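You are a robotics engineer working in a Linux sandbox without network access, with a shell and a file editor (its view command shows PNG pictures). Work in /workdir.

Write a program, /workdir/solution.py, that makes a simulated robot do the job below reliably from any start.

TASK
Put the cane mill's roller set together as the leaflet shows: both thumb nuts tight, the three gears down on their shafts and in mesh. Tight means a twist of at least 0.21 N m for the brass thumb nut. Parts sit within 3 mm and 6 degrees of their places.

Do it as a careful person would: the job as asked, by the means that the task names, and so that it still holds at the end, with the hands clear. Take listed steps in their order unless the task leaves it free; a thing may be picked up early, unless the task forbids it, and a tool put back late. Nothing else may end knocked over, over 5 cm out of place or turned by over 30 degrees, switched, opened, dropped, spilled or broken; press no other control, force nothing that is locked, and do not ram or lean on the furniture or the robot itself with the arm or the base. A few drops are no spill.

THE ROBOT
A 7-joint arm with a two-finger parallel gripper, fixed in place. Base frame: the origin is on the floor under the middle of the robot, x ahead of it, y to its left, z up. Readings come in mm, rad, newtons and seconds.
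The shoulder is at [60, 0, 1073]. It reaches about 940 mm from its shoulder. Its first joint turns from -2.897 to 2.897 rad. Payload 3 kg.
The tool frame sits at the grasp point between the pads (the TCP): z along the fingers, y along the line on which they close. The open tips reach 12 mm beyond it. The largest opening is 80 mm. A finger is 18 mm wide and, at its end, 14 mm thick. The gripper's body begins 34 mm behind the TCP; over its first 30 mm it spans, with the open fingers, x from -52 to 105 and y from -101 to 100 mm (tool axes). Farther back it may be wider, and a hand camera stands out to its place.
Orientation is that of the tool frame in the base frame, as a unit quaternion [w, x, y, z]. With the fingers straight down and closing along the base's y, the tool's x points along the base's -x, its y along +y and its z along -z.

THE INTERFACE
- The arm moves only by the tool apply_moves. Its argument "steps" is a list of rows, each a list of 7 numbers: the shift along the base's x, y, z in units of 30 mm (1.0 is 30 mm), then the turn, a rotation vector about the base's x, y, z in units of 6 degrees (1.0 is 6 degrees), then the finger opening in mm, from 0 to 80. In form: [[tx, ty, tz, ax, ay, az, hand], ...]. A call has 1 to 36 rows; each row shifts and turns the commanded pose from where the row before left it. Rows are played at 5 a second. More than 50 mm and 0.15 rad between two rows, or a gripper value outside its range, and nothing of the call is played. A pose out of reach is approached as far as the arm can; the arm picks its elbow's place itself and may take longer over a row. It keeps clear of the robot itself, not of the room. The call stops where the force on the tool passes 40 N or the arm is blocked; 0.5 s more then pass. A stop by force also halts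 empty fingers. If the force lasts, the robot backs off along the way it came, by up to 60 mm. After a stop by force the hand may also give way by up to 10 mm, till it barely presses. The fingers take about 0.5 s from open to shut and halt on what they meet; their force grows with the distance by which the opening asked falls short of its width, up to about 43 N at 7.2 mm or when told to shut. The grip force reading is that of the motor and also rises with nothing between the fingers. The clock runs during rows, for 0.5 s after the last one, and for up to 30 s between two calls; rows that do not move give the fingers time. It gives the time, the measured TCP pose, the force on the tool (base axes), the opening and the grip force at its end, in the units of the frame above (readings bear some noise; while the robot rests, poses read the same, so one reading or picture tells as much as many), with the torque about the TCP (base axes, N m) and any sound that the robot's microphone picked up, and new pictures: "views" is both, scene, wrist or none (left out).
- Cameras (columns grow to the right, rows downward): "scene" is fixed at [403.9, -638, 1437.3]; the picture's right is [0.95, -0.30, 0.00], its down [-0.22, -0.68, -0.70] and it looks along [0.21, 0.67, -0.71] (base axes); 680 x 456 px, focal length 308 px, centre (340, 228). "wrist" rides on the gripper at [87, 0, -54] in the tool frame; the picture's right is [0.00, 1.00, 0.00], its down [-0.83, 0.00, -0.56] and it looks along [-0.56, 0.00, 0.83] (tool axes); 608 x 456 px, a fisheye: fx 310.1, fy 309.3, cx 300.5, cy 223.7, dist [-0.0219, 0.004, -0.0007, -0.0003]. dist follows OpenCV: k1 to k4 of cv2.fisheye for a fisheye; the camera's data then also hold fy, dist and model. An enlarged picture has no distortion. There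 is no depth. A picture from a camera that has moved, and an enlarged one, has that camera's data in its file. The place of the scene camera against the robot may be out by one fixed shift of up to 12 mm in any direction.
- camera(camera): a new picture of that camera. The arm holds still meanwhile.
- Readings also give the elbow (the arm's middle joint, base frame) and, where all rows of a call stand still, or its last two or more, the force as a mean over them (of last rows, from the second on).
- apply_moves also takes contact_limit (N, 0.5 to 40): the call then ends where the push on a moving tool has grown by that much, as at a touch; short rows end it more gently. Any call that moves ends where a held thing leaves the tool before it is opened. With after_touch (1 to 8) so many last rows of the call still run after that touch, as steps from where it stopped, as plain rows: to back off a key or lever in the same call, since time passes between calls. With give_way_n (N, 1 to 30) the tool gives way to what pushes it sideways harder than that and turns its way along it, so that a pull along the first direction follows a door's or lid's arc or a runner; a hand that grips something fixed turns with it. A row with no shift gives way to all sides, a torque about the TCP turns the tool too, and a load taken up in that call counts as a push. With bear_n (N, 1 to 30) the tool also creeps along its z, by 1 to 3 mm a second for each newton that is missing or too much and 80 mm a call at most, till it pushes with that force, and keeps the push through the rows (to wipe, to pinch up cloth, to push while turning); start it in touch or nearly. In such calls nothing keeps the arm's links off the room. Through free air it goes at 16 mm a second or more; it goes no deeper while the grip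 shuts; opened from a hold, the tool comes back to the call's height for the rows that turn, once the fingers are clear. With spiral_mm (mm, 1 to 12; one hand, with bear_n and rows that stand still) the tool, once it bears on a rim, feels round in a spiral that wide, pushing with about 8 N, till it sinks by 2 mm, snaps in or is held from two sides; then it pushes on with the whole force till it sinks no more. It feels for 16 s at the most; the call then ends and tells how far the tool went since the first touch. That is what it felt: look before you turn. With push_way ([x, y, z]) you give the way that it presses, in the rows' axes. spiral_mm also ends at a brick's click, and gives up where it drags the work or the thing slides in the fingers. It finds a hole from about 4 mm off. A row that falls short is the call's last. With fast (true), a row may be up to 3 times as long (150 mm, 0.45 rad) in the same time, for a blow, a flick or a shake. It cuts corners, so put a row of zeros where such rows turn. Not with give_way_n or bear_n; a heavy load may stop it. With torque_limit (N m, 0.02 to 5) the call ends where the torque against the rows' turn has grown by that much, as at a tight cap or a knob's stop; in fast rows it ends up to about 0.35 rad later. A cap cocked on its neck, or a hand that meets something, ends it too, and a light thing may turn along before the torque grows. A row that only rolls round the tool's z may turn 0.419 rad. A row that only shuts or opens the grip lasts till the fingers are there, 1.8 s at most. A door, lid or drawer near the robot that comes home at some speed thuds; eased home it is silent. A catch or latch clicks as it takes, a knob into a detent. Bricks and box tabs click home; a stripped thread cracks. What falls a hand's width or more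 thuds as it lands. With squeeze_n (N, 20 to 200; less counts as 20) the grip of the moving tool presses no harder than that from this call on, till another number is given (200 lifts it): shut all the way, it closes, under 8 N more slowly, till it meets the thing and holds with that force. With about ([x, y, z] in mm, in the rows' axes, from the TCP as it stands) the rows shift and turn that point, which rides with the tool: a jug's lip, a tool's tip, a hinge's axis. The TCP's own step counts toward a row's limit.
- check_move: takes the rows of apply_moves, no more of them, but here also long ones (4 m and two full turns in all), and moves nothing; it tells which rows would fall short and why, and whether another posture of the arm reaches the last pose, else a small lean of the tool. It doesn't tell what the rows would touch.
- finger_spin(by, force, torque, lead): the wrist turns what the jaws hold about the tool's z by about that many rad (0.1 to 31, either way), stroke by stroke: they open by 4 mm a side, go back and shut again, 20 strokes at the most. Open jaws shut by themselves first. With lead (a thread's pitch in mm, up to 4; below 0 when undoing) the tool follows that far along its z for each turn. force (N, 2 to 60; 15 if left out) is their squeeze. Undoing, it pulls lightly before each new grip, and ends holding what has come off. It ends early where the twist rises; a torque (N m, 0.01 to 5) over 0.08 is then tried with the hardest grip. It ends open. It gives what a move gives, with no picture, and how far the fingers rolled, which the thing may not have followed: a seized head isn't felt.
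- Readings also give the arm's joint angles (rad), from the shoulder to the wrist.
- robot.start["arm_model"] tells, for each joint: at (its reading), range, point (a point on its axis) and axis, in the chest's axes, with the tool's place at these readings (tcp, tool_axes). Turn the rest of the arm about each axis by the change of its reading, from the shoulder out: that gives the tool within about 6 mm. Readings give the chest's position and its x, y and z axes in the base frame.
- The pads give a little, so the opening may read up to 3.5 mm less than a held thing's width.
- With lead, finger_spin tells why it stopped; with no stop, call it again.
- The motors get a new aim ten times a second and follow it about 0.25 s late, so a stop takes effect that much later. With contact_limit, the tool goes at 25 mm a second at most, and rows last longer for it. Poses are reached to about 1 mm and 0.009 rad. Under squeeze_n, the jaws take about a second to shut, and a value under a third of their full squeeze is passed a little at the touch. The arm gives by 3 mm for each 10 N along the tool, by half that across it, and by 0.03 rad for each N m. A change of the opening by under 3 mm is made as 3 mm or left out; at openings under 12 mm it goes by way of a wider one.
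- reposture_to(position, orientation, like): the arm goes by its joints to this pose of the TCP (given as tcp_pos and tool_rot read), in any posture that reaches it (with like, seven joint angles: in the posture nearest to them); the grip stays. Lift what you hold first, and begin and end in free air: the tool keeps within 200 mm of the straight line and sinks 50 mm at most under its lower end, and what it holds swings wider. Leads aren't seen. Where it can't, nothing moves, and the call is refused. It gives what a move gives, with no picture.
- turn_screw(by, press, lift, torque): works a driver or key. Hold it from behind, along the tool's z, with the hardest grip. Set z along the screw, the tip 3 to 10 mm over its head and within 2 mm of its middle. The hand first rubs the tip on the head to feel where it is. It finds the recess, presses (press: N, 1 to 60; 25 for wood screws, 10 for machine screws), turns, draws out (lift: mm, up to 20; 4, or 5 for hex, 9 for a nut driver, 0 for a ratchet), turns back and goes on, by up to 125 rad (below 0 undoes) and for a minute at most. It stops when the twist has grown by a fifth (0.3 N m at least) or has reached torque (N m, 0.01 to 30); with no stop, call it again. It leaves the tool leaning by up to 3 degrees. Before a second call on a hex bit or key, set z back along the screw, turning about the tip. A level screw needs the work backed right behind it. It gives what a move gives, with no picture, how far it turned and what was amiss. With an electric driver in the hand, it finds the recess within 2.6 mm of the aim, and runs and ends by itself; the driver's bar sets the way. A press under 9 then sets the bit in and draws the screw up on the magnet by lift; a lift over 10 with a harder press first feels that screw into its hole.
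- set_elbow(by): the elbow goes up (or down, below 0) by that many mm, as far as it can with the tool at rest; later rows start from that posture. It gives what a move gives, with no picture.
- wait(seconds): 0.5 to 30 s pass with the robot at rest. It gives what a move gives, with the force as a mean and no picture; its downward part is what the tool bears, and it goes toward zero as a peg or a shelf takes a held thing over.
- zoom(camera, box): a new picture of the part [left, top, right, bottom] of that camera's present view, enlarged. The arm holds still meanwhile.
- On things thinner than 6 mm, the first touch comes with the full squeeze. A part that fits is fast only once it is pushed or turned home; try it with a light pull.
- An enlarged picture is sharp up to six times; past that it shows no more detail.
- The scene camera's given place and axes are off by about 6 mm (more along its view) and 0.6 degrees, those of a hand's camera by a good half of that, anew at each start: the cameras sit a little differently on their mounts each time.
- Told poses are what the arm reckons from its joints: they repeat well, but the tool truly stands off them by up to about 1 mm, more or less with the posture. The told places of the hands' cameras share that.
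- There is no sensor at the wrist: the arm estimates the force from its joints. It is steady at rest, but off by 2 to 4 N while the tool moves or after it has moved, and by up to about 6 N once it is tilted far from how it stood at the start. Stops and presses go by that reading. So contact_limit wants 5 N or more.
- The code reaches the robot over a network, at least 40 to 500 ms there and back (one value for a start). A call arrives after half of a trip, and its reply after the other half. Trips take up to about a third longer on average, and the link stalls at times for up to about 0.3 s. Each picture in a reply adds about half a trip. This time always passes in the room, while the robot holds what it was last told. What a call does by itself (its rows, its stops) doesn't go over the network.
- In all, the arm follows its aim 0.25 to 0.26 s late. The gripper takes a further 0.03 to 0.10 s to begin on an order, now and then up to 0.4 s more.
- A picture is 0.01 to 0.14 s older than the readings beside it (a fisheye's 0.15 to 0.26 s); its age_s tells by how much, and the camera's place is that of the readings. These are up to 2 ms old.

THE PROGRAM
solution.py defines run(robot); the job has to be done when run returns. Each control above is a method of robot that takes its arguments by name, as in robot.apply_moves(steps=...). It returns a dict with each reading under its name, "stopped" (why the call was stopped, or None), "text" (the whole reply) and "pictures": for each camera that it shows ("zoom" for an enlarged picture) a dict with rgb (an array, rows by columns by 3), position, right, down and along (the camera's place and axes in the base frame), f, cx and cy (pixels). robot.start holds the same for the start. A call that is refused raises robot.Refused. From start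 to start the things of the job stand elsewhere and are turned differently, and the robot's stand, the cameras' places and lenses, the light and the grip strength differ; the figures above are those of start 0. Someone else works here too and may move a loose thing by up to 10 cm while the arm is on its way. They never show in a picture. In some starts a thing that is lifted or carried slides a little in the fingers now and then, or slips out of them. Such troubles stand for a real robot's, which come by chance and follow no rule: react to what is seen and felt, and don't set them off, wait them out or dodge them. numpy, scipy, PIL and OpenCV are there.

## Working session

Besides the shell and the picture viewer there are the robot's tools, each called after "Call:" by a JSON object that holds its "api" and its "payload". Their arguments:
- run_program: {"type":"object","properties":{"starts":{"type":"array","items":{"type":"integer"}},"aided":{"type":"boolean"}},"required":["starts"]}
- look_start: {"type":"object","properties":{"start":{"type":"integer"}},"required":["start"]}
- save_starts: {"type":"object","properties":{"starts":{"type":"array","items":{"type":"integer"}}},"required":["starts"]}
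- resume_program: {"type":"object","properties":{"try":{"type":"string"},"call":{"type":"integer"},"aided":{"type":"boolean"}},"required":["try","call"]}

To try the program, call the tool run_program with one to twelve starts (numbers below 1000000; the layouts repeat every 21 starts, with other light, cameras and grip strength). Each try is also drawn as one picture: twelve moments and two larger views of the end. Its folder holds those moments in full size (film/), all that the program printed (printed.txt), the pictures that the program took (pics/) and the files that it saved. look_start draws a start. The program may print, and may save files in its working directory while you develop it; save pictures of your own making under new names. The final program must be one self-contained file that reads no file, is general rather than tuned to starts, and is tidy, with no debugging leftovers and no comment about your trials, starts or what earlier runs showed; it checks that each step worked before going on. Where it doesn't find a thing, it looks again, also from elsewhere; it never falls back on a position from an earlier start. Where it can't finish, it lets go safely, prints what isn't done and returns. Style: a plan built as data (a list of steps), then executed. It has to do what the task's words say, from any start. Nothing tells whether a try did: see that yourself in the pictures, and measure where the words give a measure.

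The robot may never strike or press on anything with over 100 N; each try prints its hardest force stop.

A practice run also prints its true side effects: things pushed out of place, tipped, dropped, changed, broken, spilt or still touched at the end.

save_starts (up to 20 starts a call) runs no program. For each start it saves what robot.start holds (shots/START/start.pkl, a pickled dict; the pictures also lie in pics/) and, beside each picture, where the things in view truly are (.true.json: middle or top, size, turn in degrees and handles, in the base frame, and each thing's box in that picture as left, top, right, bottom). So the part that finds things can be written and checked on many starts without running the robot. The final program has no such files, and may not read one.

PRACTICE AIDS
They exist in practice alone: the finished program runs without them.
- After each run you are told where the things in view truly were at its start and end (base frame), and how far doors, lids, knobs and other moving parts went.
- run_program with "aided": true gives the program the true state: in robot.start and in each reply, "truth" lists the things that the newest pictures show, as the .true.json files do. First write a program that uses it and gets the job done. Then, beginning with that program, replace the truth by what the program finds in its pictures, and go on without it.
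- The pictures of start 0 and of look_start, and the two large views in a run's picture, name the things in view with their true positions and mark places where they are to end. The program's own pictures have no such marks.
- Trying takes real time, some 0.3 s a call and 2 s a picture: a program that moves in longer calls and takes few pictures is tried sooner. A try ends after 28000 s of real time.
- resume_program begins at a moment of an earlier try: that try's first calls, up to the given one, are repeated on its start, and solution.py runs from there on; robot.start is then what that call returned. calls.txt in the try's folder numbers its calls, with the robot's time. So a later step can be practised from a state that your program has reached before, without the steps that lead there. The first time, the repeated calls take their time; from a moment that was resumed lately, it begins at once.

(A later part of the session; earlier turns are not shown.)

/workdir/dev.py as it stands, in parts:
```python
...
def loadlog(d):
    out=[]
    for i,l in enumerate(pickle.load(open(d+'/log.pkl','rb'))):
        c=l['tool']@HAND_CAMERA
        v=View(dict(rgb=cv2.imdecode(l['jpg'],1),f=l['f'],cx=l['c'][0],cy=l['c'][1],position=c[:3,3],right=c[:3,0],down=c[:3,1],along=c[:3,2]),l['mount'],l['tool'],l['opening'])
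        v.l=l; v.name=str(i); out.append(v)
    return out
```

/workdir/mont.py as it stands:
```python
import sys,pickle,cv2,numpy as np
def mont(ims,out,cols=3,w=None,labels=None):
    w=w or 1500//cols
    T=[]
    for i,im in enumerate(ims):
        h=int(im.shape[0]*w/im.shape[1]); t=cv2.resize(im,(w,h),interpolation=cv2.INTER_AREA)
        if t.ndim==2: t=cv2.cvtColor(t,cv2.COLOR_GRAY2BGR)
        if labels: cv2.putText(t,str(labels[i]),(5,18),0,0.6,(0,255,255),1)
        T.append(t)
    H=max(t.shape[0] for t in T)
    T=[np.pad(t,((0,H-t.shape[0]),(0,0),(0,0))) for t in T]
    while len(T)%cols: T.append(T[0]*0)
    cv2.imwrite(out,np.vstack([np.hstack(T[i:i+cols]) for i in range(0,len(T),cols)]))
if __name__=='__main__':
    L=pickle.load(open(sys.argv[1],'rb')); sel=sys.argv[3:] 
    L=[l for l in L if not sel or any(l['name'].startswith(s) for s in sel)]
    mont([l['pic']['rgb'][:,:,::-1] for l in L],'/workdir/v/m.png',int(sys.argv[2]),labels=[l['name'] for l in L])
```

```bash
cd /workdir && cat src/30_vision.py src/50_arm.py
```

```text
# ---------------------------------------------------------------- pictures and edge matching

HAND_CAMERA = pose((87, 0, -54), np.array([[0, 1, 0], [-0.8269, 0, -0.5623], [-0.5623, 0, 0.8269]]).T)


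class View:
    """One picture with its camera.  `mount` holds how a hand camera sits off its told place."""

    def __init__(self, picture, mount=None, tool=None, opening=80.0):
        self.rgb = np.ascontiguousarray(picture['rgb'])
        self.height, self.width = self.rgb.shape[:2]
        self.focal = np.array([picture['f'], picture.get('fy', picture['f'])], float)
        self.centre = np.array([picture['cx'], picture['cy']]) - 0.5
        self.dist = picture['dist'] if picture.get('model') == 'fisheye' else None
        self.told = pose(picture['position'], np.array([picture[k] for k in ('right', 'down', 'along')]).T)
        self.mount, self.tool, self.hand = mount, tool, hand_shape(opening)
        if tool is not None:
            self.told = tool @ HAND_CAMERA
        self.fields, self.smooth = {}, None

    @property
    def camera(self):
        return self.told if self.mount is None else self.told @ pose(self.mount[:3], turn(self.mount[3:]))

    @property
    def eye(self):
        return self.camera[:3, 3]

    def project(self, points):
        camera = self.camera
        local = (points - camera[:3, 3]) @ camera[:3, :3]
        if self.dist is None:
            return local[..., :2] / np.maximum(local[..., 2:], 1e-3) * self.focal + self.centre
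        angle = np.arctan2(np.linalg.norm(local[..., :2], axis=-1, keepdims=True), local[..., 2:])
        bent = angle * (1 + sum(k * angle ** (2 * i + 2) for i, k in enumerate(self.dist)))
        return unit(local[..., :2]) * bent * self.focal + self.centre

    def scale(self, point):
        """Pixels to the millimetre at a point."""
        return self.focal[0] / max(np.linalg.norm(point - self.eye), 1.0)

    def shows(self, points, blockers=()):
        """Which points lie in the picture, clear of the hand and of the (shape, pose) blockers."""
        pixels = self.project(points)
        shown = (pixels > 4).all(1) & (pixels < (self.width - 5, self.height - 5)).all(1)
        if self.tool is not None:
            blockers = [*blockers, (self.hand, self.tool)]
        for shape, where in blockers:
            back = inverse(where)
            shown &= ~shape.hides(carry(back, points), carry(back, self.eye), 0.8)
        return shown

    def tones(self):
        if self.smooth is None:
            self.smooth = cv2.GaussianBlur(np.sqrt(self.rgb.astype(np.float32) / 255), (0, 0), 0.9)
        return self.smooth

    def field(self, blur):
        """Direction of the edges as (cos, sin) of twice their normal's angle, faded where they are faint."""
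        blur = float(np.clip(2 ** (round(2 * np.log2(max(blur, 0.1))) / 2), 0.7, 11.3))
        if blur not in self.fields:
            tones = cv2.GaussianBlur(self.tones(), (0, 0), 0.4 * blur)
            across, down = (cv2.Sobel(tones, cv2.CV_32F, *way) / 8 for way in ((1, 0), (0, 1)))
            tensor = np.dstack([(across * across).sum(2), (down * down).sum(2), (across * down).sum(2)])
            xx, yy, xy = cv2.split(cv2.GaussianBlur(tensor, (0, 0), 0.7 * blur))
            total = xx + yy + cv2.GaussianBlur(xx + yy, (0, 0), 4 * blur) * 0.25 + (0.008 / np.sqrt(blur)) ** 2
            self.fields[blur] = np.dstack([(xx - yy) / total, 2 * xy / total])
        return self.fields[blur]

    def normals(self, points, tangents):
        pixels = self.project(points)
        along = unit(self.project(points + 0.1 * tangents) - pixels)
        return pixels, np.stack([-along[..., 1], along[..., 0]], -1)

    def edge_offsets(self, pixels, normals, reach):
        """How far along each normal the best edge of that direction lies, and whether there is one."""
        steps = span(reach + 1.5, 0.5)
        line = pixels[:, None] + normals[:, None] * steps[None, :, None]
        aside = normals[:, None, ::-1] * (1, -1)
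        left, right = (sample(self.tones(), line + side * aside) for side in (-1, 1))
        profile = (left + right) / 2
        rise = np.linalg.norm(profile[:, 2:] - profile[:, :-2], axis=2)
        skew = np.linalg.norm(right - left, axis=2)[:, 1:-1] / 2
        steps = steps[1:-1]
        peak = (rise[:, 1:-1] >= rise[:, :-2]) & (rise[:, 1:-1] > rise[:, 2:]) & (rise > 1.8 * skew)[:, 1:-1]
        merit = np.sqrt(rise[:, 1:-1]) * np.exp(-0.5 * (steps[1:-1] / reach) ** 2) * peak
        row, best = np.arange(len(pixels)), merit.argmax(1) + 1
        before, top, after = (rise[row, best + k] for k in (-1, 0, 1))
        exact = steps[best] + 0.25 * (before - after) / np.minimum(before - 2 * top + after, -1e-6)
        return exact, peak[row, best - 1] & (top > 0.007)


def sample(image, pixels):
    pixels = np.clip(pixels, -1e4, 1e4).astype(np.float32)
    return cv2.remap(image, pixels[..., 0], pixels[..., 1], cv2.INTER_LINEAR)


def scan(shape, views, starts, shifts, step, blockers=()):
    """Scores of all start poses (rows) under all shifts (columns) by how well edge directions agree."""
    scores = np.zeros((len(starts), len(shifts)))
    for row, start in enumerate(starts):
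        count = 0
        for view in views:
            points, tangents = shape.edges(start, view.eye)
            shown = view.shows(points, blockers)
            if shown.sum() < 8:
                continue
            pixels, normals = view.normals(points[shown], tangents[shown])
            moved = view.project(points[shown] + shifts[:, None])
            found = sample(view.field(0.6 * step * view.scale(start[:3, 3])), moved)
            scores[row] += found[..., 0] @ (normals[:, 0] ** 2 - normals[:, 1] ** 2)
            scores[row] += found[..., 1] @ (2 * normals[:, 0] * normals[:, 1])
            count += shown.sum() + 0.2 * (~shown).sum()
        scores[row] /= max(count, 1)
    return scores


def best_of(shape, views, starts, shifts, step, blockers=()):
    scores = scan(shape, views, starts, shifts, step, blockers)
    row, column = np.unravel_index(scores.argmax(), scores.shape)
    return shifted(starts[row], shifts[column]), scores[row, column]


Match = namedtuple('Match', 'pose share count')
FREE = (20, 20, 20, 0.5, 0.5, 0.5)
ON_LEVEL = (20, 20, 1.0, 0.002, 0.002, 0.5)


def edge_equations(shape, where, view, reach, blockers):
    """For each edge point in view: its place, the direction in which it is measured, and its miss in mm."""
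    points, tangents = shape.edges(where, view.eye)
    shown = view.shows(points, blockers)
    points, tangents = points[shown], tangents[shown]
    if len(points) < 4:
        return None
    pixels, normals = view.normals(points, tangents)
    offsets, found = view.edge_offsets(pixels, normals, max(1.5, reach * view.scale(where[:3, 3])))
    slope = np.stack([((view.project(points + 0.1 * axis) - pixels) * normals).sum(1) for axis in np.eye(3)], 1) * 10
    size = np.linalg.norm(slope, axis=1)
    return points, slope / size[:, None], np.where(found, offsets / size, 1e3), 1 / np.median(size)


def fit(shape, start, views, freedom=ON_LEVEL, reach=2.0, blockers=(), mount=None, axes=np.eye(3)):
    """Moves a pose till the shape's edges lie on those of the pictures.

    `freedom` tells how far it may be off along and about `axes`.  A `mount` is adjusted as well.
    """
    where, moved = start.copy(), np.zeros(6)
    stiffness = 1 / np.r_[freedom, (5, 5, 5, 0.007, 0.007, 0.007) if mount is not None else (1e-6,) * 6] ** 2
    share, count = 0.0, 0
    for window in [*np.geomspace(max(reach, 0.6), 0.6, 6), 0.6, 0.5]:
        normal, pull, hits, count = np.diag(stiffness), np.zeros(12), 0, 0
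        pull[:6] -= stiffness[:6] * moved
        if mount is not None:
            pull[6:] -= stiffness[6:] * mount
        for view in views:
            equations = edge_equations(shape, where, view, window, blockers)
            if equations is None:
                continue
            points, slope, miss, pixel = equations
            camera = view.camera
            rows = np.hstack([slope @ axes, np.cross(points - where[:3, 3], slope) @ axes,
                              -slope @ camera[:3, :3], -np.cross(points - camera[:3, 3], slope) @ camera[:3, :3]])
            blur = max(0.5 * window, 0.7 * pixel)
            weight = (miss < 999) / (1 + (miss / blur) ** 2) ** 2 / max(0.5, 1.5 * pixel) ** 2
            normal += rows.T @ (rows * weight[:, None])
            pull += rows.T @ (weight * miss)
            hits += (np.abs(miss) < max(0.45, pixel)).sum()
            count += len(miss)
        change = np.linalg.solve(normal, pull)
        moved += change[:6]
        where = pose(where[:3, 3] + axes @ change[:3], turn(axes @ change[3:6]) @ where[:3, :3])
        if mount is not None:
            mount += change[6:]
        share = hits / max(count, 1)
    return Match(where, share, count)


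def turns_of(shape, where, half, step):
    """The pose turned about its own axis, unless the shape is round."""
    if shape.period is None:
        return [where]
    return [where @ spun(angle) for angle in span(min(half, shape.period / 2), step)]


def locate(shape, guess, views, within=6.0, yaw=0.1, freedom=ON_LEVEL, blockers=(), heights=(0,)):
    """Searches round a guess and fits the best candidate."""
    size = np.linalg.norm(shape.points[:, :2], axis=1).max()
    step = max(1.0, within / 12)
    while True:
        shifts = np.vstack([square_grid(within, step) + height * UP for height in heights])
        turning = min(1.3 * step / size, 6 * DEG)
        guess, _ = best_of(shape, views, turns_of(shape, guess, yaw, turning), shifts, step, blockers)
        if step == 1.0:
            return fit(shape, guess, views, freedom, 1.5, blockers)
        within, step, heights = 2 * step, max(1.0, step / 2.5), (0,)
        yaw = yaw if size < 40 else 2 * turning


# ---------------------------------------------------------------- the arm

DOWN = np.diag([-1.0, 1.0, -1.0])
TWIST_RANGE = (-108 * DEG, 198 * DEG)


def upright_tool(place, yaw):
    return pose(place, turn(yaw * UP) @ DOWN)


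class Arm:
    """Moves the tool by poses and takes pictures with the hand camera."""

    def __init__(self, robot):
        self.robot = robot
        self.shoulder = np.add(robot.start['chest position'], robot.start['arm_model']['point'][1])
        self.lens = View(robot.start['pictures']['wrist'])
        self.mount = np.zeros(6)
        self.read(robot.start)
        self.aim, self.hand = self.tool, min(self.opening, 80.0)

    def read(self, reply):
        w, *xyz = reply['tool_rot']
        self.tool = pose(reply['tcp_pos'], Rotation.from_quat([*xyz, w]).as_matrix())
        self.opening, self.force = reply['opening'], np.array(reply['contact_force'])
        self.reply = reply
        return reply

    def bearing(self, place):
        return heading(place - self.shoulder)

    def distance(self, place):
        return float(np.linalg.norm((place - self.shoulder)[:2]))

    def attitude(self, tool):
        """The tool's yaw, counted as the wrist has to wind up for it, and its lean in its own axes."""
        lean = swing(-UP, tool[:3, 2])
        bearing = self.bearing(tool[:3, 3] - 150 * tool[:3, 2])
        middle = bearing + np.mean(TWIST_RANGE)
        yaw = middle + wrap(heading(-lean.T @ tool[:3, 0]) - middle)
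        return yaw, turn(-yaw * UP) @ turn_of(lean), yaw - bearing

    def between(self, start, end, stride=45.0, turning=0.135):
        """Poses on the way from start (left out) to end."""
        (yaw, lean, _), (end_yaw, end_lean, _) = self.attitude(start), self.attitude(end)
        shift = end[:3, 3] - start[:3, 3]
        angle = np.hypot(end_yaw - yaw, np.linalg.norm(end_lean - lean))
        count = int(max(1, np.ceil(np.linalg.norm(shift) / stride), np.ceil(angle / turning)))
        return [pose(start[:3, 3] + s * shift, turn((yaw + s * (end_yaw - yaw)) * UP)
                     @ turn(lean + s * (end_lean - lean)) @ DOWN) for s in np.arange(1, count + 1) / count]

    def rows(self, poses):
        return [[*map(float, (b[:3, 3] - a[:3, 3]) / 30), *map(float, turn_of(b[:3, :3] @ a[:3, :3].T) / (6 * DEG)),
                 float(self.hand)] for a, b in zip([self.aim, *poses], poses)]

    def play(self, poses, **options):
        """Runs through the poses; gives the reason if it was stopped."""
        for first in range(0, len(poses), 36):
            batch = poses[first:first + 36]
            stopped = self.read(self.robot.apply_moves(steps=self.rows(batch), **options))['stopped']
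            self.aim = batch[-1]
            if stopped or 'bear_n' in options or 'give_way_n' in options:
                self.aim = self.tool
            if stopped:
                return stopped
        return None

    def go(self, *targets, stride=45.0, opening=None, **options):
        if opening is not None:
            self.hand = float(np.clip(opening, 0, 80))
        poses = [self.aim]
        for target in targets:
            poses += self.between(poses[-1], target, stride)
        return self.play(poses[1:], **options)

    def miss(self, target):
        return (float(np.linalg.norm(target[:3, 3] - self.tool[:3, 3])),
                float(np.linalg.norm(turn_of(target[:3, :3] @ self.tool[:3, :3].T))))

    def reach(self, *targets, **options):
        """A move through free air that has to arrive."""
        for _ in range(3):
            stopped = self.go(*targets, **options)
            if stopped:
                raise Trouble(f'the arm was stopped: {stopped}')
            shift, angle = self.miss(targets[-1])
            if shift < 1.2 and angle < 0.6 * DEG:
                return
            self.aim, targets = self.tool, targets[-1:]
        if shift > 3 or angle > 2 * DEG:
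            raise Trouble('the arm fell short of a pose')

    def set_opening(self, opening, **options):
        self.hand = float(np.clip(opening, 0, 80))
        return self.play([self.aim], **options)

    def look(self, point, half):
        """An enlarged picture of what lies within `half` mm of a point."""
        self.lens.told = self.tool @ HAND_CAMERA
        size = np.clip(1.1 * half * self.lens.scale(point), 45, 200)
        middle = np.clip(self.lens.project(point), size, (self.lens.width - size, self.lens.height - size))
        return self.zoom([*(middle - size), *(middle + size)])

    def zoom(self, box):
        picture = self.robot.zoom(camera='wrist', box=[int(edge) for edge in box])['pictures']['zoom']
        camera = np.array([picture[k] for k in ('right', 'down', 'along')]).T
        axes = turn(turn_of(camera @ HAND_CAMERA[:3, :3].T))
        place = (self.tool[:3, 3] + picture['position'] - axes @ HAND_CAMERA[:3, 3]) / 2
        return View(picture, self.mount, pose(place, axes), self.opening)
```

```bash
cd /workdir && cat x_dev.py x1.py dev.py vw.py; cat runs/010_start12/printed.txt | head -200
```

```text
# ---- dev only
import pickle
np.set_printoptions(precision=2, suppress=True, linewidth=170)
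LOG = []
_zoom = Arm.zoom
def _logged_zoom(self, box):
    v = _zoom(self, box)
    v.index = len(LOG)
    LOG.append(dict(jpg=cv2.imencode('.jpg', v.rgb, [1, 97])[1], f=v.focal[0], c=v.centre + .5, tool=v.tool, opening=self.opening, mount=self.mount.copy(), fits=[], clock=self.reply['clock']))
    return v
Arm.zoom = _logged_zoom
_fit = fit
def fit(shape, start, views, *a, **k):
    m = _fit(shape, start, views, *a, **k)
    for v in views:
        if hasattr(v, 'index'): LOG[v.index]['fits'].append((shape.name, m.pose, m.share, start))
    return m
def show(w): return '[%.2f %.2f %.2f] yaw %.1f tilt %.1f' % (*w[:3, 3], heading(w[:3, 0]) / DEG, tilt(w) / DEG)
def dump(): pickle.dump(LOG, open('log.pkl', 'wb'))
def run(robot):
    try: go(robot)
    finally: dump()
def go(robot):
    arm=Arm(robot); T=robot.start['truth']
    def tr(name):
        return [flat(*t['centre'][:2],t['foot_top_z'][0],t['yaw']*DEG) for t in T if t['name']==name]
    def st(tag,r=None): print('   ',tag,arm.tool[:3,3],'F',arm.force,'M',arm.reply['moment'],'op',arm.opening,arm.reply['finger_force'],r or '',arm.reply.get('sound',''))
    def at(t,z): return pose((*t[:2,3],z),t[:3,:3])
    def travel(t,z,**k): arm.reach(at(arm.aim,max(z,arm.aim[2,3])),at(t,z),t,**k)
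    F=tr('cane mill frame')[0]; c=carry(F,(0,0,50)); az=arm.bearing(c); views=[]
    for yaw,pitch,d,off in[(0,20,300,0),(-80,0,260,40),(-20,0,250,-60),(40,15,330,60),(100,0,260,-30),(175,0,260,0)]:
        R=turn((az+yaw*DEG)*UP)@DOWN@turn(EY*pitch*DEG); cam=R@HAND_CAMERA[:3,:3]
        t=pose(c-cam[:,2]*d+cam[:,0]*off-R@HAND_CAMERA[:3,3],R)
        if yaw==175: t=pose(c+[0,0,170]+level(az)*30,R)
        arm.reach(t); views+=[arm.look(c,115),arm.look(carry(F,(0,0,33)),55)]
    ms=[locate(FRAME,F,[v],8,.03) for v in views[::2]]; print([round(m.share,2) for m in ms])
    m=fit(FRAME,F,views,reach=6,mount=arm.mount); m=fit(FRAME,m.pose,views,reach=1,mount=arm.mount); F=m.pose
    print('frame',show(F),m.share,arm.mount[:3],arm.mount[3:]/DEG)
    def yawopt(p,base,period,pref=0):
        b=arm.bearing(p); return b+pref+wrap(base-b-pref,period)
    def pick(shape,guess,height,width,yawfn,zs,mid,half,off=(0,0),squeeze=200):
        p=carry(guess,(*off,height)); t=upright_tool(p,yawfn(guess))
        travel(shifted(t,UP*55),zs,opening=width+14)
        v=arm.look(carry(guess,(0,0,mid)),half); m=locate(shape,guess,[v],6,.2); print(shape.name,'far',show(m.pose),round(m.share,2))
        t=upright_tool(carry(m.pose,(*off,height)),yawfn(m.pose)); arm.reach(shifted(t,UP*24))
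        v2=arm.look(carry(guess,(0,0,mid)),half); m=fit(shape,m.pose,[v,v2]); print('   near',show(m.pose),round(m.share,2))
        t=upright_tool(carry(m.pose,(*off,height)),yawfn(m.pose))
        st('down',arm.go(t,contact_limit=8)); st('shut',arm.set_opening(0,squeeze_n=squeeze)); H=inverse(arm.tool)@m.pose
        arm.reach(shifted(arm.aim,UP*30),stride=15); st('lift'); arm.read(robot.wait(seconds=1)); st('weight')
        return inhand(shape,H,mid,half)
    def inhand(shape,H,mid,half):
        v=arm.look(carry(arm.tool@H,(0,0,mid)),half); m=fit(shape,v.tool@H,[v],(3,.3,2,.01,.1,.05),2,axes=v.tool[:3,:3]); H2=inverse(v.tool)@m.pose
        print('   inhand',H2[:3,3],'was',H[:3,3],'rot',turn_of(H2[:3,:3]@H[:3,:3].T)/DEG,round(m.share,2)); return H2
    def seeframe(F,block=()):
        v=arm.look(carry(F,(0,0,60)),110); m=fit(FRAME,F,[v],(5,5,.3,.002,.002,.02),2,block); print('   frame',show(m.pose),round(m.share,2)); return m.pose
    placed=[]
    for shape,g,s in zip([LARGE_ROLLER,SMALL_ROLLER,SMALL_ROLLER],tr('large mill roller')+tr('small mill roller'),SHAFTS):
        H=pick(shape,g,115,10,lambda w:yawopt(w[:3,3],heading(w[:3,0]),np.pi/2),1020,75,60)
        p=carry(F,(*s,ROLLER_FOOT)); goal=min([flat(*p,heading(F[:3,0])+k*np.pi/2) for k in range(4)],key=lambda w:abs(arm.attitude(w@inverse(H))[2]))
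        travel(at(goal@inverse(H),1015),1015); F=seeframe(F,placed+[(shape,arm.tool@H)])
        goal=pose(carry(F,(*s,ROLLER_FOOT)),goal[:3,:3])
        arm.reach(shifted(goal@inverse(H),UP*20),stride=20); H=inhand(shape,H,55,60); t=goal@inverse(H)
        arm.reach(shifted(t,UP*16)); print('   err',(arm.tool@H)[:3,3]-goal[:3,3])
        st('insert',arm.go(shifted(t,-UP*6),contact_limit=8,stride=4)); print('   foot',(arm.tool@H)[:3,3]-goal[:3,3])
        if (arm.tool@H)[2,3]-goal[2,3]>6:
            st('spiral',arm.play([arm.aim]*2,bear_n=8,spiral_mm=3)); print(arm.reply['text'][:400]); print('   foot',(arm.tool@H)[:3,3]-goal[:3,3])
        st('open',arm.set_opening(24)); arm.reach(shifted(arm.aim,UP*45))
        v=arm.look(carry(goal,(0,0,85)),50); m=fit(shape,goal,[v],(2,2,5,.03,.03,.1),3,placed); print('   placed',show(m.pose),m.pose[:3,3]-goal[:3,3],round(m.share,2)); placed.append((shape,m.pose))
    g=tr('bearing plate')[0]; g=g@pose((0,2,0))
    H=pick(PLATE,g,20,10,lambda w:yawopt(w[:3,3],heading(w[:3,0]),np.pi,45*DEG),940,6,125,(0,TAB_Y))
    goal=F@pose((0,0,POST_TOP)); t=goal@inverse(H); print('twist',arm.attitude(t)[2]/DEG)
    travel(shifted(t,UP*60),930); F=seeframe(F,placed+[(PLATE,arm.tool@H)]); goal=F@pose((0,0,POST_TOP))
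    arm.reach(shifted(goal@inverse(H),UP*19),stride=10); H=inhand(PLATE,H,6,125); t=goal@inverse(H); arm.reach(shifted(t,UP*17))
    arm.look(carry(F,(90,0,120)),20); arm.look(carry(F,(-90,0,120)),20)
    st('insert',arm.go(shifted(t,-UP*3),contact_limit=8,stride=4)); print('   foot',(arm.tool@H)[:3,3]-goal[:3,3]); inhand(PLATE,H,6,125)
    st('open',arm.set_opening(24)); arm.reach(shifted(arm.aim,UP*70))
    v=arm.look(goal[:3,3],125); m=fit(PLATE,goal,[v],FREE,3,placed); print('   placed',show(m.pose),m.pose[:3,3]-goal[:3,3],round(m.share,2))
    for g,s in zip(tr('brass thumb nut'),POSTS):
        H=pick(NUT,g,17,30,lambda w:arm.bearing(w[:3,3]),930,12,25)
        p=carry(F,(*s,POST_TOP+6)); t=upright_tool(p,arm.bearing(p)); t=shifted(t,p-(t@H)[:3,3])
        travel(shifted(t,UP*25),930); arm.look(carry(F,(*s,125)),35); H=inhand(NUT,H,12,25); t=shifted(t,p-(t@H)[:3,3]); arm.reach(shifted(t,UP*11))
        st('touch',arm.go(t,contact_limit=6,stride=3)); print('   foot',(arm.tool@H)[:3,3]-p)
        for k in range(3):
            r=arm.read(robot.finger_spin(by=31,torque=.3,lead=1.25)); arm.aim=arm.tool; arm.hand=arm.opening
            print({k:v for k,v in r.items() if k not in('text','pictures','truth','joint angles','elbow','chest position','chest axes')})
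            if r['stopped'] or 'twist' in r['text'] or 'tight' in r['text']: break
        arm.set_opening(44); arm.reach(shifted(arm.aim,UP*40)); v=arm.look(p,30); m=locate(NUT,flat(*p),[v],2,freedom=(.3,.3,5,.01,.01,1),heights=range(0,8)); print('   placed',m.pose[:3,3]-p,m.share)
"dev helpers: load the library, draw overlays"
import glob,pickle,sys,os
src=''.join(open(f).read() for f in sorted(glob.glob('/workdir/src/[1-8]*.py')))
exec(compile(src,'lib','exec'))
from mont import mont
np.set_printoptions(precision=2,suppress=True,linewidth=170)
def oldview(l,mount):
    p=l['pic']; A=np.array([p['right'],p['down'],p['along']]).T; R=turn(turn_of(A@HAND_CAMERA[:3,:3].T))
    t=pose((np.array(p['position'])-R@HAND_CAMERA[:3,3]+l['p'])/2,R)
    v=View(p,mount,t,l.get('opening',80)); v.name=l['name']; return v
def overlay(v,items,gain=True):
    im=(np.sqrt(v.rgb[:,:,::-1]/255.)*255).astype(np.uint8).copy()
    for k,(s,w) in enumerate(items):
        P,T=s.edges(w,v.eye); P=P[v.shows(P)]
        for u in v.project(P): cv2.circle(im,(int(u[0]*8),int(u[1]*8)),11,[(0,0,255),(255,0,0),(0,255,255),(255,0,255)][k%4],-1,cv2.LINE_AA,3)
    return im
def show(w): return '[%.2f %.2f %.2f] yaw %.1f tilt %.1f'%(*w[:3,3],heading(w[:3,0])/DEG,tilt(w)/DEG)
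SHAPES={s.name:s for s in globals().values() if isinstance(s,Shape)}
def loadlog(d):
    out=[]
    for i,l in enumerate(pickle.load(open(d+'/log.pkl','rb'))):
        c=l['tool']@HAND_CAMERA
        v=View(dict(rgb=cv2.imdecode(l['jpg'],1),f=l['f'],cx=l['c'][0],cy=l['c'][1],position=c[:3,3],right=c[:3,0],down=c[:3,1],along=c[:3,2]),l['mount'],l['tool'],l['opening'])
        v.l=l; v.name=str(i); out.append(v)
    return out
"vw.py rundir cols idx... : logged views with their last fits"
from dev import *
V=loadlog(sys.argv[1]); idx=[]
for a in sys.argv[3:]:
    idx+=list(range(int(a.split(':')[0]),int(a.split(':')[1] or len(V)))) if ':' in a else [int(a)]
ims=[];lab=[]
for i in idx:
    v=V[i]; F={}
    for n,w,s,_ in v.l['fits']:
        if n in SHAPES: F[(n,tuple((w[:2,3]/25).round()))]=(SHAPES[n],w,s)
    ims.append(overlay(v,[f[:2] for f in F.values()][-6:])); lab.append('%d t%d '%(i,v.l['clock'])+' '.join('%.2f'%f[2] for f in list(F.values())[-6:]))
c=int(sys.argv[2]); mont(ims,'/workdir/v/m.png',c,min(608,1400//c),lab)
[np.float64(0.89), np.float64(0.96), np.float64(0.97), np.float64(0.9), np.float64(0.94), np.float64(0.94)]
frame [467.56 458.61 740.43] yaw -111.4 tilt 0.1 0.9062027231467473 [-3.78  0.24 -1.03] [ 0.03  0.25 -0.4 ]
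large roller far [390.33 277.51 740.38] yaw 125.8 tilt 0.1 0.79
   near [390.03 277.42 740.41] yaw 126.2 tilt 0.2 0.74
    down [390.2 276.9 855.5] F [-1.5 -0.6  0.1] M [-0.03, -0.09, 0.11] op 23.7 0.1  
    shut [390.3 276.9 855.6] F [-1.3 -0.9  0.3] M [-0.02, -0.05, 0.08] op 9.7 23.5  
    lift [390.3 276.6 886.1] F [-0.5 -0.3 -5.9] M [-0.03, -0.11, -0.04] op 9.7 23.1  
    weight [390.4 276.7 885.9] F [-0.6 -0.9 -5.6] M [0.03, -0.12, -0.03] op 9.7 22.9  
   inhand [ -0.62   0.52 115.88] was [  0.13   0.65 115.19] rot [-0.13  0.45 -0.  ] 0.69
   frame [467.89 458.40 740.43] yaw -111.6 tilt 0.1 0.93
   inhand [ -1.09   0.46 116.22] was [ -0.62   0.52 115.88] rot [ 0.06 -0.03  0.02] 0.66
   err [ 0.38 -0.2  15.64]
    insert [485.5 449.4 878.6] F [-0.3  0.1 -5.5] M [0.05, 0.14, -0.04] op 9.7 23.4 stopped in row 6: the force on the tool changed by as much as was asked; the commanded pose now lies on the row's line, as far along as the tool got 
   foot [0.05 0.5  0.94]
    open [485.8 448.5 878.8] F [-1.  -1.3  0.1] M [-0.01, -0.03, -0.05] op 23.7 0.0  
   placed [485.70 450.60 761.72] yaw 157.9 tilt 0.7 [-0.76 -0.46  0.26] 0.83
small roller far [202.02 709.06 743.59] yaw 111.5 tilt 0.1 0.76
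   near [202.08 708.55 743.96] yaw 111.2 tilt 0.2 0.85
    down [202.7 707.7 859.4] F [-1.7 -1.2  1.1] M [0.14, -0.04, -0.04] op 23.7 0.1  
    shut [202.6 707.7 858.8] F [-0.8 -0.9  0. ] M [0.15, 0.04, -0.04] op 9.7 22.8  
    lift [202.  708.8 889.4] F [-0.5 -0.3 -4.5] M [0.02, -0.04, -0.02] op 9.7 22.9  
    weight [202.1 708.8 889.5] F [-0.3 -0.3 -4.5] M [0.03, -0.04, -0.01] op 9.7 23.2  
   inhand [ -0.3    0.41 115.22] was [ -1.04   0.5  114.84] rot [0.04 0.62 0.02] 0.78
   frame [467.73 458.13 740.40] yaw -111.6 tilt 0.1 0.91
   inhand [ -0.06   0.41 115.54] was [ -0.3    0.41 115.22] rot [ 0.03  0.28 -0.08] 0.77
   err [-1.09  0.42 16.65]
    insert [439.1 429.2 877.9] F [-1.1 -0.3 -2.2] M [0.04, -0.2, 0.12] op 9.7 23.3 stopped in row 6: the force on the tool changed by as much as was asked; the commanded pose now lies on the row's line, as far along as the tool got 
   foot [-0.33  0.54  0.95]
    open [439.2 429.2 878.1] F [-1.4 -1.   0.4] M [-0.02, -0.17, 0.12] op 23.7 0.0  
   placed [439.16 430.31 761.97] yaw 68.3 tilt 0.8 [-0.41 -0.29  0.54] 0.9
small roller far [294.98 759.07 743.30] yaw -137.9 tilt 0.1 0.76
   near [294.62 758.55 744.21] yaw -138.2 tilt 0.1 0.85
    down [294.2 759.4 860. ] F [ 1.1 -1.6  1.4] M [0.05, 0.24, 0.16] op 23.7 0.0  
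    shut [294.4 759.2 859.9] F [ 1.6 -2.4  1.3] M [0.02, 0.19, 0.15] op 9.7 23.1  
    lift [294.1 758.6 889.2] F [-1.5 -1.4 -4.2] M [0.02, -0.01, -0.16] op 9.7 23.6  
    weight [294.4 758.6 889.6] F [-1.4 -1.4 -3.9] M [0.02, -0.01, -0.14] op 9.7 22.6  
   inhand [  1.11  -0.2  116.18] was [  1.13  -0.3  115.69] rot [ 0.27  0.52 -0.13] 0.86
   frame [467.90 458.42 740.44] yaw -111.5 tilt 0.1 0.9
   inhand [  0.97  -0.03 116.27] was [  1.11  -0.2  116.18] rot [-0.05  0.02  0.03] 0.75
   err [-0.58  0.69 16.47]
    insert [465.4 497.3 879. ] F [ 0.4  0.3 -1.7] M [-0.13, -0.1, 0.16] op 9.7 23.0 stopped in row 6: the force on the tool changed by as much as was asked; the commanded pose now lies on the row's line, as far along as the tool got 
   foot [-0.28  1.09  1.37]
    open [465.4 497.4 879.2] F [ 0.  -0.4  1.2] M [-0.11, -0.03, 0.15] op 23.7 0.0  
   placed [464.83 498.22 761.90] yaw -114.6 tilt 0.7 [-1.35  0.4   0.53] 0.92
bearing plate far [703.19 338.84 756.30] yaw -61.0 tilt 0.0 0.8
   near [703.23 338.93 756.41] yaw -61.0 tilt 0.0 0.83
    down [660.  315.1 776.6] F [-0.7 -0.2 -0.1] M [-0.08, 0.03, 0.17] op 23.7 0.0  
    shut [659.8 315.  776.5] F [-0.6  0.  -0.1] M [-0.14, 0.2, 0.19] op 9.9 23.2  
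    lift [659.6 314.6 806.3] F [-1.1 -0.8 -3.9] M [-0.02, 0.05, -0.04] op 9.9 23.0  
    weight [659.7 314.6 806.2] F [-1.2 -0.1 -2.7] M [-0.06, 0.02, -0.03] op 9.9 22.5  
   inhand [  0.37 -49.26  20.43] was [  0.14 -49.6   20.03] rot [0.16 0.37 0.13] 0.87
twist 15.877108745335045
   frame [467.90 458.42 740.44] yaw -111.5 tilt 0.1 0.0
   inhand [  0.33 -49.1   20.18] was [  0.37 -49.26  20.43] rot [-0.15 -0.13 -0.06] 0.77
    insert [423.  477.5 868.3] F [ 0.2 -1.   2.4] M [0.28, -0.09, 0.08] op 9.9 23.2  
   foot [ 0.82  0.41 -0.28]
   inhand [  0.24 -49.01  19.89] was [  0.33 -49.1   20.18] rot [-0.13 -0.03 -0.17] 0.71
    open [422.6 477.2 868.4] F [ 0.2 -1.2  0.9] M [0.15, 0.01, 0.09] op 23.7 0.2  
   placed [467.63 459.13 848.17] yaw -111.5 tilt 0.8 [-0.15  0.52 -0.47] 0.87
thumb nut far [280.22 614.81 743.81] yaw 35.1 tilt 0.0 0.74
   near [280.23 615.10 743.14] yaw 35.2 tilt 0.0 0.72
    down [280.6 614.9 759.7] F [-1.7 -0.7 -0.1] M [0.1, -0.18, 0.07] op 43.7 0.0  
    shut [280.5 614.9 759.8] F [-1.8 -1.4 -0.1] M [0.2, -0.13, 0.07] op 29.4 22.8  
    lift [279.7 615.7 790.3] F [-0.3 -0.7  0.2] M [0.02, -0.08, -0.06] op 29.4 22.7  
    weight [279.8 615.7 790.3] F [-0.2 -0.7  0.3] M [0.01, -0.07, -0.05] op 29.4 22.8  
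   inhand [-0.84  0.2  17.06] was [-0.19  0.34 16.66] rot [0.   0.43 0.  ] 0.89
   inhand [-1.03  0.14 17.15] was [-0.84  0.2  17.06] rot [ 0.06 -0.19  0.  ] 0.96
    touch [433.9 374.2 876.6] F [-0.2 -0.3  2.3] M [-0.14, 0.0, -0.01] op 29.4 22.7 stopped in row 4: the force on the tool changed by as much as was asked; the commanded pose now lies on the row's line, as far along as the tool got 
   foot [-0.18  0.16  4.7 ]
{'stopped': None, 'clock': 233.5, 'tcp_pos': [434.3, 375.0, 875.8], 'tool_rot': [-0.004, 0.741, 0.671, 0.0], 'contact_force': [-1.0, -1.8, 0.2], 'mean force': [-0.98, -1.71, 0.0], 'moment': [0.23, -0.03, -0.03], 'opening': 45.8, 'finger_force': 0.1, 'fingers rolled': 18.151, 'strokes': 7}
{'stopped': None, 'clock': 303.5, 'tcp_pos': [434.9, 374.6, 874.1], 'tool_rot': [-0.001, 0.223, 0.975, 0.0], 'contact_force': [0.4, -0.3, 0.8], 'mean force': [0.17, -0.48, 1.0], 'moment': [0.06, -0.03, -0.05], 'opening': 45.1, 'finger_force': 0.2, 'fingers rolled': 15.376, 'strokes': 7}
{'stopped': 'the twist at the wrist rose to the torque asked for', 'clock': 378.6, 'tcp_pos': [434.2, 375.1, 876.9], 'tool_rot': [0.001, -0.517, 0.856, 0.0], 'contact_force': [0.3, -1.1, 1.8], 'mean force': [0.36, -1.17, 1.75], 'moment': [0.09, -0.04, 0.0], 'opening': 44.6, 'finger_force': 0.1, 'fingers rolled': 11.03, 'strokes': 8}
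   placed [-2.16 -1.95  1.54] 0.8157894736842105
thumb nut far [118.88 774.37 739.62] yaw 152.0 tilt 0.0 0.75
   near [118.78 774.60 739.53] yaw 152.0 tilt 0.0 0.71
    down [119.  774.4 757.6] F [-0.3 -0.4  0. ] M [0.07, -0.03, 0.06] op 44.6 0.0  
    shut [119.  774.3 757.2] F [-0.3 -0.7 -0.1] M [0.06, -0.03, 0.07] op 29.2 23.2  
    lift [119.2 774.6 786.7] F [ 0.5 -0.9 -0.3] M [0.06, 0.04, -0.04] op 29.2 23.1  
    weight [119.2 774.9 787. ] F [ 0.4 -0.8 -0.2] M [0.03, 0.04, -0.04] op 29.2 22.9  
   inhand [-1.93  0.15 18.15] was [-0.33  0.25 17.67] rot [ 0.12  0.61 -0.02] 0.91
   inhand [-2.18  0.1  18.32] was [-1.93  0.15 18.15] rot [ 0.14 -0.13 -0.02] 0.89
    touch [499.5 540.6 878. ] F [-0.6 -1.9  1.1] M [0.12, 0.0, 0.01] op 29.2 23.1 stopped in row 4: the force on the tool changed by as much as was asked; the commanded pose now lies on the row's line, as far along as the tool got 
   foot [ 0.11 -0.03  5.15]
{'stopped': None, 'clock': 474.1, 'tcp_pos': [499.2, 542.8, 876.6], 'tool_rot': [-0.001, 0.573, 0.82, 0.0], 'contact_force': [-0.3, -1.6, 0.5], 'mean force': [-0.32, -1.53, 0.53], 'moment': [0.11, 0.05, 0.04], 'opening': 45.8, 'finger_force': 0.2, 'fingers rolled': 17.802, 'strokes': 7}
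{'stopped': 'the twist at the wrist rose to the torque asked for', 'clock': 551.1, 'tcp_pos': [499.1, 542.8, 875.3], 'tool_rot': [0.005, 0.298, 0.954, -0.002], 'contact_force': [-0.8, -1.0, 1.7], 'mean force': [-0.85, -0.9, 1.74], 'moment': [0.06, -0.09, -0.12], 'opening': 44.9, 'finger_force': 0.0, 'fingers rolled': 18.151, 'strokes': 8}
   placed [-2.01 -0.13 -1.02] 0.8157894736842105
```

```bash
cd /workdir && python3 -c "
from dev import *
V=loadlog('runs/010_start12')
for i,v in enumerate(V): print(i,v.l['clock'],[(f[0],round(f[2],2)) for f in v.l['fits']][-1:])
" | tail -32; python3 vw.py runs/010_start12 3 37:49; cat mont.py tab.py; python3 tab.py 12
```

```text
19 61.4 [('small roller', np.float64(0.85))]
20 69.7 [('small roller', np.float64(0.78))]
21 74.0 [('frame', np.float64(0.91))]
22 76.8 [('small roller', np.float64(0.77))]
23 83.2 [('small roller', np.float64(0.9))]
24 90.1 [('small roller', np.float64(0.85))]
25 93.3 [('small roller', np.float64(0.85))]
26 100.5 [('small roller', np.float64(0.86))]
27 105.1 [('frame', np.float64(0.9))]
28 107.9 [('small roller', np.float64(0.75))]
29 114.3 [('small roller', np.float64(0.92))]
30 118.2 [('bearing plate', np.float64(0.83))]
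31 120.1 [('bearing plate', np.float64(0.83))]
32 127.2 [('bearing plate', np.float64(0.87))]
33 132.3 [('frame', 0.0)]
34 134.9 [('bearing plate', np.float64(0.77))]
35 136.6 []
36 136.6 []
37 139.8 [('bearing plate', np.float64(0.71))]
38 143.4 [('bearing plate', np.float64(0.87))]
39 147.1 [('thumb nut', np.float64(0.72))]
40 151.2 [('thumb nut', np.float64(0.72))]
41 159.7 [('thumb nut', np.float64(0.89))]
42 163.8 []
43 163.8 [('thumb nut', np.float64(0.96))]
44 380.9 [('thumb nut', np.float64(0.82))]
45 387.1 [('thumb nut', np.float64(0.71))]
46 391.5 [('thumb nut', np.float64(0.71))]
47 399.3 [('thumb nut', np.float64(0.91))]
48 406.2 []
49 406.2 [('thumb nut', np.float64(0.89))]
50 553.3 [('thumb nut', np.float64(0.82))]
import sys,pickle,cv2,numpy as np
def mont(ims,out,cols=3,w=None,labels=None):
    w=w or 1500//cols
    T=[]
    for i,im in enumerate(ims):
        h=int(im.shape[0]*w/im.shape[1]); t=cv2.resize(im,(w,h),interpolation=cv2.INTER_AREA)
        if t.ndim==2: t=cv2.cvtColor(t,cv2.COLOR_GRAY2BGR)
        if labels: cv2.putText(t,str(labels[i]),(5,18),0,0.6,(0,255,255),1)
        T.append(t)
    H=max(t.shape[0] for t in T)
    T=[np.pad(t,((0,H-t.shape[0]),(0,0),(0,0))) for t in T]
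    while len(T)%cols: T.append(T[0]*0)
    cv2.imwrite(out,np.vstack([np.hstack(T[i:i+cols]) for i in range(0,len(T),cols)]))
if __name__=='__main__':
    L=pickle.load(open(sys.argv[1],'rb')); sel=sys.argv[3:] 
    L=[l for l in L if not sel or any(l['name'].startswith(s) for s in sel)]
    mont([l['pic']['rgb'][:,:,::-1] for l in L],'/workdir/v/m.png',int(sys.argv[2]),labels=[l['name'] for l in L])
import json,pickle,sys
for s in map(int,sys.argv[1:]):
    d=pickle.load(open(f'shots/{s}/start.pkl','rb'))
    print('== start',s,d['tcp_pos'],d['chest position'],'scene',d['pictures']['scene']['position'],d['pictures']['scene']['f'])
    t=json.load(open(f'shots/{s}/pics/000_scene.true.json'))['things']
    for x in sorted(t,key=lambda x:x['name']):
        print('  ',x['name'].ljust(18),x['centre'],x['size'],'yaw',x['yaw'],'tilt',x['tilt'],x['foot_top_z'], {k:v for k,v in x.items() if k not in('name','centre','size','yaw','tilt','foot_top_z','box')} or '')
== start 12 [437.2, 310.0, 1028.4] [-0.1, -0.1, 1072.8] scene [  60.4  501.9 1275.6] 300.1
   bearing plate      [702.0, 338.0, 771.0] [216.0, 104.0, 30.0] yaw -61.0 tilt 0 [756.0, 786.0] 
   brass bush         [593.0, 248.0, 751.0] [32.0, 32.0, 14.0] yaw -176.0 tilt 0 [744.0, 758.0] 
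   brass bush         [644.0, 183.0, 751.0] [32.0, 32.0, 14.0] yaw -60.0 tilt 0 [744.0, 758.0] 
   brass bush         [745.0, 164.0, 751.0] [32.0, 32.0, 14.0] yaw 169.0 tilt 0 [744.0, 758.0] 
   brass thumb nut    [279.0, 613.0, 753.0] [30.0, 30.0, 18.0] yaw 35.0 tilt 0 [744.0, 761.0] 
   brass thumb nut    [118.0, 773.0, 749.0] [30.0, 30.0, 18.0] yaw 152.0 tilt 0 [740.0, 757.0] 
   cane mill frame    [468.0, 458.0, 800.0] [220.0, 122.0, 121.0] yaw -112.0 tilt 0 [740.0, 861.0] 
   gear tray          [647.0, 223.0, 748.0] [280.0, 310.0, 16.0] yaw -45.0 tilt 0 [740.0, 756.0] 
   large gear         [575.0, 150.0, 755.0] [64.0, 64.0, 22.0] yaw -45.0 tilt 0 [744.0, 766.0] 
   large mill roller  [391.0, 277.0, 799.0] [54.0, 54.0, 119.0] yaw 126.0 tilt 0 [740.0, 859.0] 
   small gear         [513.0, 213.0, 755.0] [50.0, 50.0, 22.0] yaw -28.0 tilt 0 [744.0, 766.0] 
   small gear         [637.0, 88.0, 755.0] [50.0, 50.0, 22.0] yaw -11.0 tilt 0 [744.0, 766.0] 
   small mill roller  [203.0, 708.0, 803.0] [42.0, 42.0, 119.0] yaw 111.0 tilt 0 [744.0, 863.0] 
   small mill roller  [295.0, 758.0, 803.0] [42.0, 42.0, 119.0] yaw -138.0 tilt 0 [744.0, 863.0] 
```

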